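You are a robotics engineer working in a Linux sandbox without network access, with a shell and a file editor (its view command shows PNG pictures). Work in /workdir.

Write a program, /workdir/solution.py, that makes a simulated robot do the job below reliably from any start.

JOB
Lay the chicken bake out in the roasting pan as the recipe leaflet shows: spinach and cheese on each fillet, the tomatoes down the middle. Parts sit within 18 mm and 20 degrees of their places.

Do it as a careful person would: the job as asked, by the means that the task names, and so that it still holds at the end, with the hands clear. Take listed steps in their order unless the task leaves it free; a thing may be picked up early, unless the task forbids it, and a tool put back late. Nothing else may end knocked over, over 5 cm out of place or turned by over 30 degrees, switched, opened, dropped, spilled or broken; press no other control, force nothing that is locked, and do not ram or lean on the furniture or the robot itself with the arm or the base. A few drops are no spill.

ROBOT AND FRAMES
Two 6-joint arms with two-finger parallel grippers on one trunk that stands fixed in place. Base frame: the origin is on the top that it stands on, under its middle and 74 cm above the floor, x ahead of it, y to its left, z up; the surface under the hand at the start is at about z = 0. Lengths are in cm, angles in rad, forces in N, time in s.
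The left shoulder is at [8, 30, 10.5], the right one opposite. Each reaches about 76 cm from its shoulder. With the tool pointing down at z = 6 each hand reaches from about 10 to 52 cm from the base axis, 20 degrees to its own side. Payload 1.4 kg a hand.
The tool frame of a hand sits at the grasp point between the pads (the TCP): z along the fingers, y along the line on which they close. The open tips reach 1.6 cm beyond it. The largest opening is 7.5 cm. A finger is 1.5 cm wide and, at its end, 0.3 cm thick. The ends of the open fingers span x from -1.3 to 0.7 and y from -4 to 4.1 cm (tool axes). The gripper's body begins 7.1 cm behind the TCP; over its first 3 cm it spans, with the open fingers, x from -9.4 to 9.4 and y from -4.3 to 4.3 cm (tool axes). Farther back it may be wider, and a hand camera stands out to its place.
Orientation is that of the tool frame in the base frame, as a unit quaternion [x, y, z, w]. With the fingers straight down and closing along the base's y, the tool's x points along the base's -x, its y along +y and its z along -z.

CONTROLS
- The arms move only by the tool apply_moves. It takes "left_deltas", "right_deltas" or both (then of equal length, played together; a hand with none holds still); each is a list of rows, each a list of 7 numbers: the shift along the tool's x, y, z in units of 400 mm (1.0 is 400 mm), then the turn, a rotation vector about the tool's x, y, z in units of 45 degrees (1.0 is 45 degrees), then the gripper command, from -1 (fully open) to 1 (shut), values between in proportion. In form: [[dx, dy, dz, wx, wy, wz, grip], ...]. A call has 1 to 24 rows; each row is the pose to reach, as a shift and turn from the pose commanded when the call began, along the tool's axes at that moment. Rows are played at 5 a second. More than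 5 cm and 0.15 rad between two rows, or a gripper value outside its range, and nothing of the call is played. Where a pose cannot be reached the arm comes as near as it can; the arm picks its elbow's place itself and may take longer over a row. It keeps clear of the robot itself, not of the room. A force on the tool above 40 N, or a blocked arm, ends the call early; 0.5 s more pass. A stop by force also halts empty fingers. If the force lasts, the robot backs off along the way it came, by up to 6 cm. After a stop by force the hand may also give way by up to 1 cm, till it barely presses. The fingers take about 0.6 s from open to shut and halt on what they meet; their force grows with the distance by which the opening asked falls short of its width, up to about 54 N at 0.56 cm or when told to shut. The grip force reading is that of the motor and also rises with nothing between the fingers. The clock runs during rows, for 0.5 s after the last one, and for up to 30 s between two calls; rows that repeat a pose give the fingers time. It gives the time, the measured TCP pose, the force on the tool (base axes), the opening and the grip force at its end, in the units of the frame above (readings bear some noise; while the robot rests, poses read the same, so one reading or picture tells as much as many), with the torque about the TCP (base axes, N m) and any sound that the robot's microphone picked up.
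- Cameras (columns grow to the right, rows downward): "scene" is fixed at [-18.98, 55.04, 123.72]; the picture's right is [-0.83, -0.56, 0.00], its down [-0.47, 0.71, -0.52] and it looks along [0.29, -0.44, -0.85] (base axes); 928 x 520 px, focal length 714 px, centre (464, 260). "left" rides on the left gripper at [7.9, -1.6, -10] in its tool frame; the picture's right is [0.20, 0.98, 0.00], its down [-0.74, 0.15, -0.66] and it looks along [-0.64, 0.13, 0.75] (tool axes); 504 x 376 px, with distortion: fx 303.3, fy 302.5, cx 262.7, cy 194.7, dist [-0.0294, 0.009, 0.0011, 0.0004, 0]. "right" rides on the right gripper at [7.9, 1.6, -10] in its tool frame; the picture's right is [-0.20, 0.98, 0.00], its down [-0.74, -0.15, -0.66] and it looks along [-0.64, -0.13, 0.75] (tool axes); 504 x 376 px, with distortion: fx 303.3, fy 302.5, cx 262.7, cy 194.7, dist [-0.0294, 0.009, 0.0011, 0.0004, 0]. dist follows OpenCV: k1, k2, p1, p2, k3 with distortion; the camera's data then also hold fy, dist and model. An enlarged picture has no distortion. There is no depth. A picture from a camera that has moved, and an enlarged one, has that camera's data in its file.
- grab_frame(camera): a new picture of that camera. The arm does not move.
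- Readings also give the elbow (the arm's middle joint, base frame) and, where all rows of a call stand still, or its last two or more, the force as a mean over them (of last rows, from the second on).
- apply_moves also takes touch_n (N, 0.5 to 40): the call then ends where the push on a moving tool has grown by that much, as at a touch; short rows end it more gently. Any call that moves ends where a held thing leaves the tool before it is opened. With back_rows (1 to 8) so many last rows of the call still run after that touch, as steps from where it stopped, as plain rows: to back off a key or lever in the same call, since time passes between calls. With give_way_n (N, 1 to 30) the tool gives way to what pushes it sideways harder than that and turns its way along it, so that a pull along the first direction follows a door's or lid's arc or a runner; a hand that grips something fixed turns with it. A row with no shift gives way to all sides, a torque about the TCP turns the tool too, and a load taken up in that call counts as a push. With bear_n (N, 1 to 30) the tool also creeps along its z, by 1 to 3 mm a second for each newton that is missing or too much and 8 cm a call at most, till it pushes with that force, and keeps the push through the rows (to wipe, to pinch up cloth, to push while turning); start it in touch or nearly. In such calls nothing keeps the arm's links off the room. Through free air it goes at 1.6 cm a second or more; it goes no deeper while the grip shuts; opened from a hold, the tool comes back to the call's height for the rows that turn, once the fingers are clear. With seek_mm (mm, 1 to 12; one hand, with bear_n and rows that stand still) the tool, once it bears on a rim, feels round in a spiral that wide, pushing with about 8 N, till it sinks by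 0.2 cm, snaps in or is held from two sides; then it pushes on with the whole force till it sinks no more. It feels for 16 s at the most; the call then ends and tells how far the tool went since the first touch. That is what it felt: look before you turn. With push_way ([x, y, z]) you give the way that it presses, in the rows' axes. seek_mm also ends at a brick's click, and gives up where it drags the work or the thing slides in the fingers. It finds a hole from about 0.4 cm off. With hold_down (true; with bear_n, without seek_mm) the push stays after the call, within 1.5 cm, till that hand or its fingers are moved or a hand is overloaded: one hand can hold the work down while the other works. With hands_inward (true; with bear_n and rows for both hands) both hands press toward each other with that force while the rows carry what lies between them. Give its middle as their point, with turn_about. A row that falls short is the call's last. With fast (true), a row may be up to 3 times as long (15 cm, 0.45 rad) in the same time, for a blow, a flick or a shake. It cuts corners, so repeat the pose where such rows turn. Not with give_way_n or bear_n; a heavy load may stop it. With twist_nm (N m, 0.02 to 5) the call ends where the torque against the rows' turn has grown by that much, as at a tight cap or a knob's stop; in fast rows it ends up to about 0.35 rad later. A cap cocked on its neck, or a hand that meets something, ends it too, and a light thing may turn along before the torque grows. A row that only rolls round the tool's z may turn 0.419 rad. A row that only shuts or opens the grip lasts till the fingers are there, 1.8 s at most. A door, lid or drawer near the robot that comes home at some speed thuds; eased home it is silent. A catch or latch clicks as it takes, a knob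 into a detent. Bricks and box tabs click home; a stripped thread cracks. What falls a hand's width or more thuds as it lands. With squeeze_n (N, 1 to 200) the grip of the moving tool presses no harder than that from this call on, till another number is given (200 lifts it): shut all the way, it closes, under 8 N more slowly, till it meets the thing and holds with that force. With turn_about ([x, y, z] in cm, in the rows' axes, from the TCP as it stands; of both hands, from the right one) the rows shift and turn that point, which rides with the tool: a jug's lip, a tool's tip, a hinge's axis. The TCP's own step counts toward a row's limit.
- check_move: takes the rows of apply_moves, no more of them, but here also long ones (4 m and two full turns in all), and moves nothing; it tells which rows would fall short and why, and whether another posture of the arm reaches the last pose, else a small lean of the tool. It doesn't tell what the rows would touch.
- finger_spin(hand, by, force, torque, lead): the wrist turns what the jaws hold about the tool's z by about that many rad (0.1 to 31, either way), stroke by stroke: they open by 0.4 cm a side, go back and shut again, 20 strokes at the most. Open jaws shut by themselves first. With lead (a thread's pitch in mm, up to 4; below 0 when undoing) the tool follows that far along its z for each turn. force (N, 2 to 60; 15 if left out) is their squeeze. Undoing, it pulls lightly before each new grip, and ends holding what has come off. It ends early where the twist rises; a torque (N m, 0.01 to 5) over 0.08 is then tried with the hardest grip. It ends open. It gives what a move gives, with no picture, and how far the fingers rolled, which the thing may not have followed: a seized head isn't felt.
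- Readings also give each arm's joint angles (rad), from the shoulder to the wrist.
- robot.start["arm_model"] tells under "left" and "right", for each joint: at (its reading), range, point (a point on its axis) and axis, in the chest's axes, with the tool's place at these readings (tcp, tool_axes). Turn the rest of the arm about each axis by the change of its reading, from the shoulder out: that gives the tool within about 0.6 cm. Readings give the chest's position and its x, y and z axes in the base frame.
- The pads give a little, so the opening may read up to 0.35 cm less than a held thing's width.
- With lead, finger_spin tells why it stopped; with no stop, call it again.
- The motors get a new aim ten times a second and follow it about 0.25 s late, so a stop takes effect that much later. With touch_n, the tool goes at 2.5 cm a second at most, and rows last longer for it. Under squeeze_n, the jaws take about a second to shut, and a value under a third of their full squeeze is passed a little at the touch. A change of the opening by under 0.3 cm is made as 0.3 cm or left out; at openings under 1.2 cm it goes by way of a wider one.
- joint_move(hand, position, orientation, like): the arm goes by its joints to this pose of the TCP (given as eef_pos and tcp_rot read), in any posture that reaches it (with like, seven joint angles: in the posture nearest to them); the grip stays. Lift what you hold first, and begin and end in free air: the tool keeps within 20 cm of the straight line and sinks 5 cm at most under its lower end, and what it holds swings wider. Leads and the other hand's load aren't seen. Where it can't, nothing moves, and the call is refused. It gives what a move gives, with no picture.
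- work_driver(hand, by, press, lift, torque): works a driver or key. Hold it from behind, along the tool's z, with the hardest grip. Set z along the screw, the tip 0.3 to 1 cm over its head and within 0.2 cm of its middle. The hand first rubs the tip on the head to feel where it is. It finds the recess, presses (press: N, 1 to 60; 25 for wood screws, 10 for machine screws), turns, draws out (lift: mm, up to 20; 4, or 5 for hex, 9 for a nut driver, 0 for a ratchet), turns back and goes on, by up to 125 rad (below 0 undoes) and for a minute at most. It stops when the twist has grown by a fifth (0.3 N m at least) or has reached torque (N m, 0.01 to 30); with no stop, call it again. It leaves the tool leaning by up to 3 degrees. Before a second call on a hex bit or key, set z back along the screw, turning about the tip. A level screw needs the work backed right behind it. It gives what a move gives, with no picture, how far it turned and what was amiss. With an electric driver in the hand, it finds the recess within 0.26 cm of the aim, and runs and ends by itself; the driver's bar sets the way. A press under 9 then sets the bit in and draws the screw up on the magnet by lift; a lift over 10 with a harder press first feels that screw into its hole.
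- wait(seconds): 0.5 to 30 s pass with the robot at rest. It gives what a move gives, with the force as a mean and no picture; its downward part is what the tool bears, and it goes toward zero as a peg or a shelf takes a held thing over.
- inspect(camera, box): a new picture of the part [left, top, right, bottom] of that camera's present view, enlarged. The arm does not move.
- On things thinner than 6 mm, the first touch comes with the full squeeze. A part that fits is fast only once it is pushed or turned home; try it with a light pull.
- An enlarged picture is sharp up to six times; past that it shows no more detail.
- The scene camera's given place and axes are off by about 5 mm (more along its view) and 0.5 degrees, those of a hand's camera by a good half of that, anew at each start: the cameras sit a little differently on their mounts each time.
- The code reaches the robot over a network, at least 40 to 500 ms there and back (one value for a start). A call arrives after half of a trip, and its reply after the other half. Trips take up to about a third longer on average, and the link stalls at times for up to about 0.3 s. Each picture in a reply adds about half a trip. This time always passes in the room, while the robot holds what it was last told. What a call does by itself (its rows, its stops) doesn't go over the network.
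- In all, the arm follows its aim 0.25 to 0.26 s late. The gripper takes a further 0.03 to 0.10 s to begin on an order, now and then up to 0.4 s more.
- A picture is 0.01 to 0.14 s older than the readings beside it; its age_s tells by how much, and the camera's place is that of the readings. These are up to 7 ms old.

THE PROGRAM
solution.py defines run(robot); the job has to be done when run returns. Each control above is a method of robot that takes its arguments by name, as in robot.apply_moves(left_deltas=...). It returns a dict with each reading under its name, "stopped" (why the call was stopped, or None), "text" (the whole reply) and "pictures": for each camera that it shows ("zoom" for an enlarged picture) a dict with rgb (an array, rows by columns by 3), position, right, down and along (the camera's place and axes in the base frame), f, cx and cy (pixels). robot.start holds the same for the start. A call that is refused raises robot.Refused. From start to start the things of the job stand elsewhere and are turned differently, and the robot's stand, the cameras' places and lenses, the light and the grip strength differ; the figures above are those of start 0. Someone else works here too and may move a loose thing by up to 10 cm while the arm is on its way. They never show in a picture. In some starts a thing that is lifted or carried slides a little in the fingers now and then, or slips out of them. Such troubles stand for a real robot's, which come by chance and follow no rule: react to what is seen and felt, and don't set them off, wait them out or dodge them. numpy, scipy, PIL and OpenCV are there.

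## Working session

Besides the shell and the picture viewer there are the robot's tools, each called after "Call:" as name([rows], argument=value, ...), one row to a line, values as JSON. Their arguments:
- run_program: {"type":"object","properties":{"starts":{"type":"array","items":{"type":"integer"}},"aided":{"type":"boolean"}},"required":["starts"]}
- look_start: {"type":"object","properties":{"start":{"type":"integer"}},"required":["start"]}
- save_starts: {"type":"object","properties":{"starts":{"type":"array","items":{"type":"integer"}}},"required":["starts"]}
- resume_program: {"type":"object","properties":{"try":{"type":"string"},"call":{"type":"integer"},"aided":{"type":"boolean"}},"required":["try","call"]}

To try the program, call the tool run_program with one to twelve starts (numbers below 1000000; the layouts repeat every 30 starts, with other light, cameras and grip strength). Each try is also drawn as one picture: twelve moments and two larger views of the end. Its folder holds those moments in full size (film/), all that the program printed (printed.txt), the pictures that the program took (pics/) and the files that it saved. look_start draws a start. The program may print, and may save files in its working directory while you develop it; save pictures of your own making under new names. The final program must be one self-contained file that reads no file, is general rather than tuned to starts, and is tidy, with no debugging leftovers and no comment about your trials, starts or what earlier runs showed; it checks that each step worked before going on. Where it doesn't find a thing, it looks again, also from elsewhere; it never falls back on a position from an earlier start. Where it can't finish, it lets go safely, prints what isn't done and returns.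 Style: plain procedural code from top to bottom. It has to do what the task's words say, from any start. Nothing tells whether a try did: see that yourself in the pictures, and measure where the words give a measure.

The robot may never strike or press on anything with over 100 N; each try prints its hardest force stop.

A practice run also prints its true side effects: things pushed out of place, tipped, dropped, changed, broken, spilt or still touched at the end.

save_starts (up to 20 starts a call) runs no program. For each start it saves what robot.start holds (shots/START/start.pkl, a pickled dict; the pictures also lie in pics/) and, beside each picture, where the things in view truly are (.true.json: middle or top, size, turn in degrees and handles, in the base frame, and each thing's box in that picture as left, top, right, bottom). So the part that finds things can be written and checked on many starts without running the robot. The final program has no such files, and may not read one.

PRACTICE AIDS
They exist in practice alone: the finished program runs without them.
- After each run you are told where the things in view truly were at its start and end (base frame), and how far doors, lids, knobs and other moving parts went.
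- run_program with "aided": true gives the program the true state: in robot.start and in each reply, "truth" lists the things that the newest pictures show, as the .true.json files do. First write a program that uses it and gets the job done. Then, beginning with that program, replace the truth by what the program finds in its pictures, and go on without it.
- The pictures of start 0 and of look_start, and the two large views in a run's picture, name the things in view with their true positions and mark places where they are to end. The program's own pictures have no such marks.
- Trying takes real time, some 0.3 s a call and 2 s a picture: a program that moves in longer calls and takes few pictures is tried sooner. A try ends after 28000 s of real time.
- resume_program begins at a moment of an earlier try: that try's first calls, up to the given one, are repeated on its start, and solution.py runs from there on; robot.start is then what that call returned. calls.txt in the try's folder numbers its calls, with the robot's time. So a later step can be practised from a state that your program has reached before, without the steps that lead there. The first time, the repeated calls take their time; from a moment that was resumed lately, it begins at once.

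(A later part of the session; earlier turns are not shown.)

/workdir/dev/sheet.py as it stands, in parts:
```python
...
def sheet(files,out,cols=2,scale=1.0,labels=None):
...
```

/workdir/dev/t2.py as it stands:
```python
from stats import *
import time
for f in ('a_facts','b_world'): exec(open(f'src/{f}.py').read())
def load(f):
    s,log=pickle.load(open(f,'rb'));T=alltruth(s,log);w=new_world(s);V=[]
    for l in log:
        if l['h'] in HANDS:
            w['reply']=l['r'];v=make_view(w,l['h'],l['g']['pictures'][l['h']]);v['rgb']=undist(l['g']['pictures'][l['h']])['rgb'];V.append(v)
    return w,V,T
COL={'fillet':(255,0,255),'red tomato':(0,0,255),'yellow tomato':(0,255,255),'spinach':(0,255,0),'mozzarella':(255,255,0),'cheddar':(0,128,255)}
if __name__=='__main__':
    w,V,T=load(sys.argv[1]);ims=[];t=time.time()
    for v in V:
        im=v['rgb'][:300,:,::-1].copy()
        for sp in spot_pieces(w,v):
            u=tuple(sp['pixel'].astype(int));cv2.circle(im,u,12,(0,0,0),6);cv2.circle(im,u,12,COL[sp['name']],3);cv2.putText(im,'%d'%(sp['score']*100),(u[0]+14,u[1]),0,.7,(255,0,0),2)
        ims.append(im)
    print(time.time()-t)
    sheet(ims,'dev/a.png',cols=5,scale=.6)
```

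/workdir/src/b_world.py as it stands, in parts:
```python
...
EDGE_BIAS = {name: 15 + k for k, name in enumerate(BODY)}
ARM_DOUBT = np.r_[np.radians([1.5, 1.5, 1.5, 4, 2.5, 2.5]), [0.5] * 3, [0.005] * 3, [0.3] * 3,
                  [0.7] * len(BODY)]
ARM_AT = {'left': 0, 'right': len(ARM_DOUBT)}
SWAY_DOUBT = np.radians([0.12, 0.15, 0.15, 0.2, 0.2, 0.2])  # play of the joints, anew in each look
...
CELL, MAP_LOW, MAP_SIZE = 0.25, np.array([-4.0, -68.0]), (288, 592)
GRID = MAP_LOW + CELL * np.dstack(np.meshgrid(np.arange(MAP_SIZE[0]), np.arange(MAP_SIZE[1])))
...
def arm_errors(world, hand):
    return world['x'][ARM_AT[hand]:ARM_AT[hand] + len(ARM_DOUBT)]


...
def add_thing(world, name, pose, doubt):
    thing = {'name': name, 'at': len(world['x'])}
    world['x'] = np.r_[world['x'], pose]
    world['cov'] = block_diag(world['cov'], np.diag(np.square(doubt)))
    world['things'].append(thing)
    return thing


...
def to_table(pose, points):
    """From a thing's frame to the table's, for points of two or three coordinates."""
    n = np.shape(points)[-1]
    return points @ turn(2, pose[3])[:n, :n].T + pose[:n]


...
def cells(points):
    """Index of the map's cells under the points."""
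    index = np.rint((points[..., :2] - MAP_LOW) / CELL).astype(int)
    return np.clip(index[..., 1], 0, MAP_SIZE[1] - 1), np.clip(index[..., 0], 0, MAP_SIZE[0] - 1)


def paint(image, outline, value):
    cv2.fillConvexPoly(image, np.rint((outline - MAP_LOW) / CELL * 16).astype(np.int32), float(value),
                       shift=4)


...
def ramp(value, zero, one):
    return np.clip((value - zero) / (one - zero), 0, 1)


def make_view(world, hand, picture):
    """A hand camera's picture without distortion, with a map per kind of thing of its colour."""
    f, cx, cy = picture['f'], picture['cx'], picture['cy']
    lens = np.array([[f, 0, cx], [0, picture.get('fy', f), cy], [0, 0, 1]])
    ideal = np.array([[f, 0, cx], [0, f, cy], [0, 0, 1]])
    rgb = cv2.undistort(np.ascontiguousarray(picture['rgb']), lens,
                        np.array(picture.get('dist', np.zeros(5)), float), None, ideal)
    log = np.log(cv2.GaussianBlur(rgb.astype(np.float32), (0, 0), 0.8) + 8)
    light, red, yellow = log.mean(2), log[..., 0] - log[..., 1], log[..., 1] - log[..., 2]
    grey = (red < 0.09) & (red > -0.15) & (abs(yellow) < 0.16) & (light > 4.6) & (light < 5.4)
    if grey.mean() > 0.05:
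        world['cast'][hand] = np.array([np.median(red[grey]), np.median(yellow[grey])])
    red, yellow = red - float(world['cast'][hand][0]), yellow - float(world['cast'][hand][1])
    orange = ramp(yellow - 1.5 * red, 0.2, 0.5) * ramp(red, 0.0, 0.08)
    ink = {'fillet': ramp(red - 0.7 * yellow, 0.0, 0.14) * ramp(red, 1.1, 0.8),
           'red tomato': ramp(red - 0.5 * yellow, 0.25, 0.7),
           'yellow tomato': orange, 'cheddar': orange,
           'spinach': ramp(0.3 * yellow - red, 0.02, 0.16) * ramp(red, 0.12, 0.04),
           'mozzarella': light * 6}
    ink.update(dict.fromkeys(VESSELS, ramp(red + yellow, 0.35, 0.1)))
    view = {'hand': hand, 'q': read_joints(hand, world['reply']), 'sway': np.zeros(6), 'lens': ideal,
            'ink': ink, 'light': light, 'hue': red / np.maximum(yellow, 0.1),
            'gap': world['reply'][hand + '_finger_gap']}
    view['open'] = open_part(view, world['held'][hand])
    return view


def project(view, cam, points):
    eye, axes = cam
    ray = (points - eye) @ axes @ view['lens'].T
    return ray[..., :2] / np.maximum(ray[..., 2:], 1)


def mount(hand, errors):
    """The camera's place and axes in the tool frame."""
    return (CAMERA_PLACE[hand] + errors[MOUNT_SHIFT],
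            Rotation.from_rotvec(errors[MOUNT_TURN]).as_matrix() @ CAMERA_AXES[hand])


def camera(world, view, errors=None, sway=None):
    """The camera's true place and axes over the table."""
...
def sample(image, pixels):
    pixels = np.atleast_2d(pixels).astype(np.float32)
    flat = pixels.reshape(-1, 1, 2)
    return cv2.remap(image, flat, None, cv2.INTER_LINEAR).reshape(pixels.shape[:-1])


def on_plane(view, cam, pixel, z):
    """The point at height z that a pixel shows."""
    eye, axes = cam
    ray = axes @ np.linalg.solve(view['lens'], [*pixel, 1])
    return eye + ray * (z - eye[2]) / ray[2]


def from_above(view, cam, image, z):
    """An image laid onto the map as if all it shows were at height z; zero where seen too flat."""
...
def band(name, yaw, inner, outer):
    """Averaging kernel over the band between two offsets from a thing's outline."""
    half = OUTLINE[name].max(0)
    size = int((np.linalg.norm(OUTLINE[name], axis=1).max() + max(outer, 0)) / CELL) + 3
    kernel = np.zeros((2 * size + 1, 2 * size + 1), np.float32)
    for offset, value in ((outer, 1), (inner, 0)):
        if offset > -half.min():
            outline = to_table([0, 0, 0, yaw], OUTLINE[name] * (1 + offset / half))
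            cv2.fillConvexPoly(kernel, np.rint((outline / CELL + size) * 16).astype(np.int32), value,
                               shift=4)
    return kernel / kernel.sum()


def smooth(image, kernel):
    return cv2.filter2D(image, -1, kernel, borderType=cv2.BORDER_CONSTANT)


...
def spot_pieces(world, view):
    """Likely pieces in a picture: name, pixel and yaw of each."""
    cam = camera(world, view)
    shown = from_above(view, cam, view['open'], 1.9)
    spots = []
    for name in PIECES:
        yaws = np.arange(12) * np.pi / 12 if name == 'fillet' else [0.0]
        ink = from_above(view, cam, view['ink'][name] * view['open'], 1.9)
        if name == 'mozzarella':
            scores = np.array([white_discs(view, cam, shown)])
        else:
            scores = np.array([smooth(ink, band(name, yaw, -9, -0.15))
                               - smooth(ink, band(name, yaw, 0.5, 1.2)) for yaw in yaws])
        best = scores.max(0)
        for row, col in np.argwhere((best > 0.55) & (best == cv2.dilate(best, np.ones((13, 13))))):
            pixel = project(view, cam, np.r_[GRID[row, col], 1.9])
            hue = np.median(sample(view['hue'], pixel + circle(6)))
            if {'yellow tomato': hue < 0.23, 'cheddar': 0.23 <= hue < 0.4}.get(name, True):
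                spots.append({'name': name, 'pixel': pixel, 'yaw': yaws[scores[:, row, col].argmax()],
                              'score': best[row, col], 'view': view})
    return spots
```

View /workdir/dev/a.png

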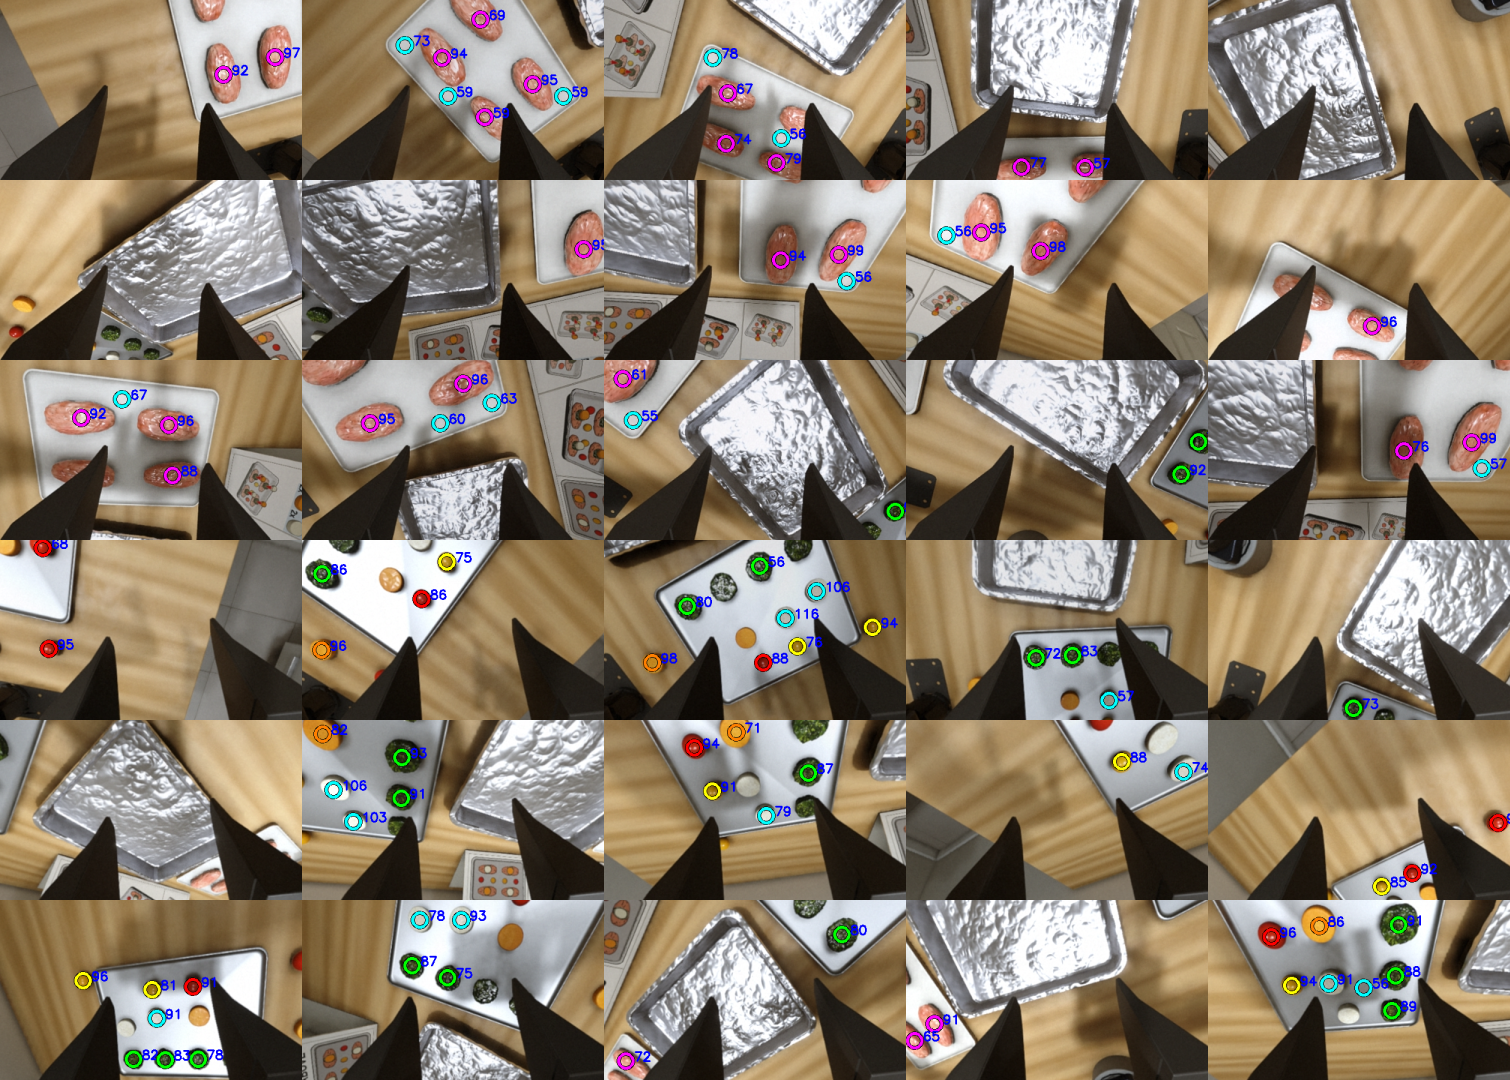

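```bash
cd /workdir; python - <<'E'
s=open('src/b_world.py').read()
s=s.replace("""    orange = ramp(yellow - 1.5 * red, 0.2, 0.5) * ramp(red, 0.0, 0.08)
""","""    orange = np.sqrt(np.maximum(red + yellow + 0.1, 0)) * 1.5 * ramp(red, -0.08, 0.0)
""")
s=s.replace("0.23 <= hue < 0.4}","0.23 <= hue < 0.55}")
open('src/b_world.py','w').write(s)
E
cat > src/c_fit.py <<'E'
# ---------------------------------------------------------------- fitting the world to the pictures

def silhouette(view, cam, name, pose):
    """Points round a thing's edge as the camera sees it: in its frame, as pixels, and outward."""
    body = BODY[name]
    if name in VESSELS:
        flat, order = body[:, :2], np.arange(len(body))
    else:
        flat = project(view, cam, to_table(pose, body))
        order = cv2.convexHull(flat.astype(np.float32), returnPoints=False)[:, 0]
    order = np.r_[order, order[0]]
    way = np.r_[0, np.cumsum(np.linalg.norm(np.diff(flat[order], axis=0), axis=1))]
    count = 72 if name in VESSELS else 40 if name == 'fillet' else 28
    marks = (np.arange(count) + 0.5) * way[-1] / count
    local = np.stack([np.interp(marks, way, body[order, k]) for k in range(3)], 1)
    pixel = project(view, cam, to_table(pose, local))
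    along = np.roll(pixel, -1, 0) - np.roll(pixel, 1, 0)
    normal = along[:, ::-1] * [1, -1] / (np.linalg.norm(along, axis=1, keepdims=True) + 1e-9)
    outward = project(view, cam, to_table(pose, local * [1.02, 1.02, 1])) - pixel
    return local, pixel, normal * np.sign(np.sign((outward * normal).sum(1)).sum())


def unhidden(maps, eye, points, at):
    """Which points the camera sees past all things but the one they belong to."""
    height, owner = maps
    rise = np.arange(0.5, 14, 0.4)[:, None, None]
    ray = points + (eye - points) * rise / (eye[2] - points[:, 2:])
    return ~((height[cells(ray)] > ray[..., 2]) & (owner[cells(ray)] != at)).any(0)


def find_edges(view, name, pixel, normal, reach):
    """How far out from each pixel the thing's colour ends, and whether there is such an edge."""
    half = 3 if name == 'mozzarella' else 6
    steps = np.arange(-2 * reach - half, 2 * reach + half + 1) / 2
    line = pixel[:, None] + steps[None, :, None] * normal[:, None]
    kernel = np.r_[np.ones(half), 0, -np.ones(half)] / half
    drop = np.lib.stride_tricks.sliding_window_view(sample(view['ink'][name], line), len(kernel), 1) @ kernel
    if name == 'mozzarella':
        drop = np.maximum(drop, -0.6 * drop)
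    steps = steps[half:-half]
    peak = (drop >= np.roll(drop, 1, 1)) & (drop >= np.roll(drop, -1, 1)) & (abs(steps) < reach)
    best = (np.minimum(drop, 1.5) * peak * np.exp(-(steps / reach) ** 2)).argmax(1)
    each = np.arange(len(pixel))
    return steps[best], (drop * peak)[each, best] > 0.25, sample(view['open'], line).min(1) > 0.99


def fit_outline(view, cam, maps, name, at, guess, reaches):
    """Slide a thing's outline from the guess onto its edges in one picture."""
    pose, sighting = np.array(guess, float), None
    doubt = np.array([1, 1, 0.5, 0.15 if name == 'fillet' or name in VESSELS else 0.001])
    for reach in reaches:
        local, pixel, normal = silhouette(view, cam, name, pose)
        points = to_table(pose, local)
        offset, found, free = find_edges(view, name, pixel, normal, reach)
        free &= unhidden(maps, cam[0], points, at)
        free &= np.linalg.norm(points[:, :2] - cam[0][:2], axis=1) < 1.5 * (cam[0][2] - points[:, 2])
        found &= free
        edge = pixel + offset[:, None] * normal
        slope = np.stack([((project(view, cam, to_table(pose + d, local)) - pixel) * normal).sum(1) / 0.01
                          for d in np.eye(4) * 0.01], 1)
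        step = np.zeros(4)
        for scale in (reach, reach / 2, 1.5):
            weight = found / (1 + ((offset - slope @ step) / scale) ** 2) / 4
            step = np.linalg.solve(slope.T @ (slope * weight[:, None]) + np.diag(doubt ** -2),
                                   slope.T @ (weight * offset) - (pose - guess) / doubt ** 2)
        pose = pose + step
        miss = np.where(found, abs(offset - slope @ step), 9)[free]
        slack = {'spinach': 0.16, 'fillet': 0.14, 'pan': 0.3}.get(name, 0.1)
        slack = max(1.3, slack * view['lens'][0, 0] / np.linalg.norm(pose[:3] - cam[0]))
        sighting = {'view': view, 'name': name, 'at': at, 'pose': pose, 'local': local[found],
                    'edge': edge[found], 'normal': normal[found], 'shown': free.mean(),
                    'share': (miss < slack).sum() / max(free.sum(), 1),
                    'cost': np.minimum(miss / slack, 2).sum() / max(free.sum(), 1)}
        if found.sum() < 4:
            break
    return sighting


def misses(view, cam, sightings, x, errors, nudge=np.zeros(4)):
    """Pixels by which the things' outlines pass the edges found for them."""
    points = np.vstack([to_table(x[s['at']:s['at'] + 4] + nudge, s['local']) for s in sightings])
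    edge, normal = (np.vstack([s[key] for s in sightings]) for key in ('edge', 'normal'))
    bias = np.concatenate([[errors[EDGE_BIAS[s['name']]] * s['local'].any()] * len(s['edge'])
                           for s in sightings])
    return ((project(view, cam, points) - edge) * normal).sum(1) + bias


def adjust(world, sightings, scales=(6, 3, 2, 1.5)):
    """Bring the arms' errors and the things' poses in line with the sightings, by least squares."""
    views = list({id(s['view']): s['view'] for s in sightings}.values())
    size, arm = len(world['x']), len(ARM_DOUBT)
    prior = np.r_[world['x'], np.zeros(6 * len(views))]
    known = block_diag(np.linalg.inv(world['cov']), np.diag(np.tile(SWAY_DOUBT, len(views)) ** -2))
    x = prior.copy()
    for scale in scales:
        normal, pull = known.copy(), known @ (prior - x)
        for k, view in enumerate(views):
            mine = [s for s in sightings if s['view'] is view]
            own = np.r_[ARM_AT[view['hand']] + np.arange(arm), size + 6 * k + np.arange(6)]
            cam = camera(world, view, x[own[:arm]], x[own[arm:]])
            miss = misses(view, cam, mine, x, x[own])
            slope = np.zeros((len(miss), len(x)))
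            for column, d in zip(own, np.eye(len(own)) * 1e-4):
                trial = x[own] + d
                moved = camera(world, view, trial[:arm], trial[arm:])
                slope[:, column] = (misses(view, moved, mine, x, trial) - miss) / 1e-4
            at = np.concatenate([[s['at']] * len(s['edge']) for s in mine])
            for column, d in enumerate(np.eye(4) * 1e-4):
                slope[np.arange(len(miss)), at + column] = (misses(view, cam, mine, x, x[own], d) - miss) / 1e-4
            noise = np.concatenate([[EDGE_NOISE.get(s['name'], 2.0)] * len(s['edge']) for s in mine])
            weight = 1 / (1 + (miss / scale) ** 2) / noise ** 2
            normal += slope.T @ (slope * weight[:, None])
            pull -= slope.T @ (weight * miss)
        x += np.linalg.solve(normal, pull)
    world['x'], world['cov'] = x[:size], np.linalg.inv(normal)[:size, :size]
    for k, view in enumerate(views):
        view['sway'] = x[size + 6 * k:size + 6 * k + 6]


EDGE_NOISE = {'mozzarella': 4.0, 'spinach': 3.0, 'pan': 3.0}


def calibrate_mount(world, hand, views):
    """The fingertips, seen in every picture, tell where the camera sits on the hand."""
    view = views[0]
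    light = np.percentile([np.exp(v['light']) for v in views], 70, axis=0)
    tips = np.array([[0.7, side * (view['gap'] / 2 + 0.15), TIP] for side in (-1, 1)])
    errors = arm_errors(world, hand)
    expected = project(view, mount(hand, errors), tips)
    found = []
    for u, v in expected.astype(int):
        window = light[v - 30:v + 30, u - 35:u + 35]
        rows, cols = np.nonzero(window < np.percentile(window, [3, 70]).mean())
        found.append([u - 35 + cols[rows <= rows.min() + 2].mean(), v - 30 + rows.min() - 1.5])
    miss = (found - expected).ravel()
    if abs(miss).max() < 25:
        slope = np.zeros((4, len(world['x'])))
        for k, d in enumerate(np.eye(len(errors)) * 1e-4):
            slope[:, ARM_AT[hand] + k] = (project(view, mount(hand, errors + d), tips) - expected).ravel() / 1e-4
        gain = world['cov'] @ slope.T @ np.linalg.inv(slope @ world['cov'] @ slope.T + np.eye(4))
        world['x'] += gain @ miss
        world['cov'] -= gain @ slope @ world['cov']


def calibrate_roughly(world, spots):
    """First values for the arms' errors, from pieces whose middles show in several pictures."""
    spots = sorted((s for s in spots if s['score'] > 0.7 and s['name'] != 'mozzarella'),
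                   key=lambda s: -s['score'])
    trial = dict(world)
    for radius in (2.5, 2.0, 1.5, 1.2):
        places = np.array([on_plane(s['view'], camera(trial, s['view']), s['pixel'], 1.5) for s in spots])
        trial = dict(world, things=[])
        sightings, left = [], list(range(len(spots)))
        while left:
            name, middle = spots[left[0]]['name'], places[left[0]]
            for _ in range(3):
                near = [k for k in left if spots[k]['name'] == name
                        and np.linalg.norm(places[k] - middle) < radius * (1.5 if name == 'fillet' else 1)]
                middle = places[near].mean(0)
            left = [k for k in left[1:] if k not in near]
            if len(near) > 2:
                pose = [*middle[:2], 0.3 + HEIGHT[name] / 2, 0]
                at = add_thing(trial, name, pose, [5, 5, 0.2, 0.001])['at']
                sightings += [{'view': spots[k]['view'], 'name': name, 'at': at, 'local': np.zeros((2, 3)),
                               'edge': np.tile(spots[k]['pixel'], (2, 1)), 'normal': np.eye(2)} for k in near]
        if not sightings:
            return
        adjust(trial, sightings, (30, 12, 6, 4))
    world['x'] = trial['x'][:len(world['x'])]


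def find_vessels(world, views):
    """Poses of the pan and the trays in a mosaic of the pictures: grey boxes on wood."""
    found, taken = {}, np.zeros(MAP_SIZE[::-1], np.float32)
    for name in VESSELS:
        sums = np.zeros((4, *MAP_SIZE[::-1]), np.float32)
        for view in views:
            cam, light = camera(world, view), view['light']
            crinkle = ramp(cv2.blur(abs(light - cv2.blur(light, (9, 9))), (9, 9)), 0.012, 0.035)
            load = view['ink']['fillet' if name == 'fillet tray' else 'spinach']
            for total, image in zip(sums, (1, view['ink'][name], crinkle * view['ink'][name], load)):
                total += from_above(view, cam, image * view['open'], HEIGHT[name])
        grey = (2 * sums[1] - sums[0]) / (sums[0] + 0.5)
        foil, load = sums[2:] / (sums[0] + 0.5)
        inside = 1.5 * foil if name == 'pan' else 2 * load - 2 * taken
        best = -9
        for yaw in np.radians(np.arange(-180, 0, 3)):
            score = (smooth(grey, band(name, yaw, -1.5, 0) - 0.5 * band(name, yaw, 0.1, 1.2))
                     + smooth(inside, band(name, yaw, -99, -2.5)))
            if score.max() > best:
                best = score.max()
                found[name] = np.r_[GRID[np.unravel_index(score.argmax(), score.shape)], 0, yaw], best
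        paint(taken, to_table(found[name][0], OUTLINE[name]), 1)
    return found


E
cat > dev/t3.py <<'E'
from t2 import *
exec(open('src/c_fit.py').read())
NM={'raw chicken fillet':'fillet','spinach portion':'spinach','mozzarella round':'mozzarella','cheddar round':'cheddar','red cherry tomato':'red tomato','yellow cherry tomato':'yellow tomato','foil-lined roasting pan':'pan','steel tray':'topping tray','white tray':'fillet tray'}
def tpose(t): return np.r_[t['centre'][:2],t['foot_top_z'][0],np.radians(t['yaw'])]
if __name__=='__main__':
  for f in sys.argv[1:]:
    w,V,T=load(f);t=time.time()
    for h in HANDS: calibrate_mount(w,h,[v for v in V if v['hand']==h and v['gap']>7.4])
    S=[s for v in V for s in spot_pieces(w,v)];t1=time.time()
    calibrate_roughly(w,S);t2=time.time()
    print(f)
    for h in HANDS: e=arm_errors(w,h);print(' ',h,np.degrees(e[:6]).round(1),e[6:9],np.degrees(e[9:12]),e[12:15])
    F=find_vessels(w,V)
    for n in F: print(' ',n,F[n][0][:2],np.degrees(F[n][0][3]).round(),round(F[n][1],2),[(x['centre'],x['yaw']) for x in T if NM[x['name']]==n])
    print('  t',t1-t,t2-t1,time.time()-t2)
E
python dev/t3.py runs/007_*/log.pkl
```

```text
runs/007_start10/log.pkl
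  left [-0.2  0.9 -0.1  0.6  1.3  1.6] [-0.01  0.13  0.28] [ 0.01 -0.13 -0.02] [ 0.24 -0.01  0.24]
  right [ 0.   1.1 -0.5 -4.1 -2.3  1.7] [ 0.01 -0.14  0.02] [-0.07 -0.14 -0.05] [-0.25 -0.18  0.12]Traceback (most recent call last):
  File "/workdir/dev/t3.py", line 13, in <module>
    F=find_vessels(w,V)
  File "<string>", line 188, in find_vessels
ValueError: operands could not be broadcast together with shapes (153,153) (161,161) 
```

```bash
cd /workdir; sed -i 's/\.max() + max(outer, 0)) \/ CELL) + 3/.max() + 2) \/ CELL)/' src/b_world.py; python dev/t3.py runs/007_*/log.pkl
```

```text
runs/007_start10/log.pkl
  left [-0.2  0.9 -0.1  0.6  1.3  1.6] [-0.01  0.13  0.28] [ 0.01 -0.13 -0.02] [ 0.24 -0.01  0.24]
  right [ 0.   1.1 -0.5 -4.1 -2.3  1.7] [ 0.01 -0.14  0.02] [-0.07 -0.14 -0.05] [-0.25 -0.18  0.12]
  pan [32.5  4. ] -99.0 2.37 [([33.0, 4.0, 2.0], -99.0)]
  fillet tray [32.25 35.25] -90.0 1.99 []
  topping tray [ 37.   -27.75] -90.0 1.23 []
  t 9.114020586013794 1.985447645187378 2.3403284549713135
runs/007_start12/log.pkl
  left [-0.   0.3 -0.2 -1.3  0.1  0. ] [-0.05  0.27  0.1 ] [-0.05 -0.05 -0.02] [ 0.4 -0.   0. ]
  right [-0.4  1.1  0.5  3.4 -2.2  1.7] [ 0.05 -0.27  0.1 ] [-0.03 -0.21 -0.03] [ 0.1   0.35 -0.11]
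  pan [32.75 14.25] -84.0 2.31 [([32.9, 14.2, 2.0], -84.0)]
  fillet tray [35.  45.5] -81.0 1.9 []
  topping tray [ 37.   -17.75] -90.0 1.31 [([37.3, -17.5, 0.6], -90.0)]
  t 9.800171136856079 1.847923755645752 2.3323497772216797
runs/007_start13/log.pkl
  left [0.5 0.6 0.3 1.6 0.1 1.9] [0.07 0.14 0.31] [ 0.02 -0.02  0.03] [-0.18  0.07  0.1 ]
  right [ 0.2  0.5 -0.3 -1.8  0.2 -1.6] [-0.07 -0.14  0.06] [-0.11 -0.25 -0.09] [ 0.6   0.01 -0.2 ]
  pan [31.5  -2.25] -24.0 2.24 [([31.6, -2.0, 2.0], -23.0)]
  fillet tray [33.5 29.5] -78.0 2.12 []
  topping tray [ 35.75 -33.  ] -93.0 1.05 []
  t 9.274829864501953 1.7465076446533203 2.480759620666504
runs/007_start16/log.pkl
  left [-1.2  0.4  0.1  1.8 -2.3  0.6] [-0.05  0.39  0.43] [-0.02 -0.08 -0.08] [ 0.56 -0.05 -0.33]
  right [ 0.7  0.5 -0.9 -6.2 -0.2  1.3] [ 0.05 -0.38 -0.08] [-0.16 -0.19 -0.  ] [-0.07 -0.09 -0.09]
  pan [37.  3.] -90.0 2.23 [([37.3, 3.0, 2.0], -90.0)]
  fillet tray [34. 34.] -78.0 2.04 []
  topping tray [ 37.   -27.75] -90.0 1.09 [([37.3, -27.5, 0.6], -90.0)]
  t 8.968489170074463 1.594782829284668 2.2188539505004883
runs/007_start2/log.pkl
  left [-0.6 -0.3 -0.1 -0.1 -2.3  1. ] [-0.05  0.33  0.14] [ 0.11 -0.09 -0.07] [-0.3   0.3   0.61]
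  right [ 0.1 -0.3 -0.   1.3  0.4 -0.2] [ 0.05 -0.33  0.4 ] [-0.06 -0.23 -0.14] [ 0.06 -0.06 -0.28]
  pan [29.    1.75] -6.0 2.35 [([28.9, 1.6, 2.0], -7.0)]
  fillet tray [32.75 32.5 ] -75.0 1.9 []
  topping tray [ 37.5  -27.75] -90.0 1.26 []
  t 9.077244281768799 1.6905879974365234 2.2955639362335205
runs/007_start4/log.pkl
  left [ 0.   1.  -0.  -3.6  2.   1.1] [0.05 0.57 0.26] [ 0.01 -0.28 -0.05] [ 0.2   0.21 -0.23]
  right [ 0.5  0.9  0.6  5.4 -0.2  0.7] [-0.06 -0.57  0.32] [-0.05 -0.17 -0.01] [ 0.5   0.04 -0.28]
  pan [36.75 14.25] -87.0 2.26 [([36.8, 13.9, 2.0], -86.0)]
  fillet tray [34.25 46.75] -75.0 1.94 []
  topping tray [ 37.   -17.75] -90.0 1.2 []
  t 8.9932279586792 1.7425868511199951 2.1728715896606445
runs/007_start9/log.pkl
  left [ 0.1  0.1  0.1  0.8  2.5 -0.7] [0.02 0.44 0.08] [ 0.15 -0.11 -0.03] [0.29 0.17 0.11]
  right [ 0.2  0.1 -0.1  0.6  0.1  0.5] [-0.03 -0.44  0.19] [-0.17 -0.15  0.07] [-0.28 -0.31  0.37]
  pan [35.25 24.75] -90.0 2.23 [([35.2, 24.1, 2.0], -89.0)]
  fillet tray [37.25 52.75] -90.0 1.68 []
  topping tray [37.25 -7.75] -90.0 1.26 []
  t 8.989990711212158 1.3415491580963135 2.275097131729126
```

```bash
cd /workdir; cat > dev/t4.py <<'E'
from t3 import *
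ims=[]
for f in sys.argv[1:]:
    w,V,T=load(f)
    for h in HANDS: calibrate_mount(w,h,[v for v in V if v['hand']==h and v['gap']>7.4])
    calibrate_roughly(w,[s for v in V for s in spot_pieces(w,v)])
    A=0;B=0
    for v in V:
        cam=camera(w,v);wt=from_above(v,cam,v['open'],0)*np.exp(-np.sum((GRID-cam[0][:2])**2,-1)/150)
        A=A+np.dstack([from_above(v,cam,v['rgb'][...,k].astype(np.float32),0) for k in (2,1,0)])*wt[...,None];B=B+wt
    im=(A/(B[...,None]+1e-9)).astype(np.uint8)
    for x in range(0,70,10): cv2.line(im,(int((x+4)*4),0),(int((x+4)*4),600),(255,0,0),1)
    ims.append(np.ascontiguousarray(im.transpose(1,0,2)[::-1,::-1]))
sheet(ims,'dev/a.png',cols=2,scale=1.25,labels=[f[9:-8] for f in sys.argv[1:]])
E
python dev/t4.py runs/007_*/log.pkl
```

```text
(no output)
```

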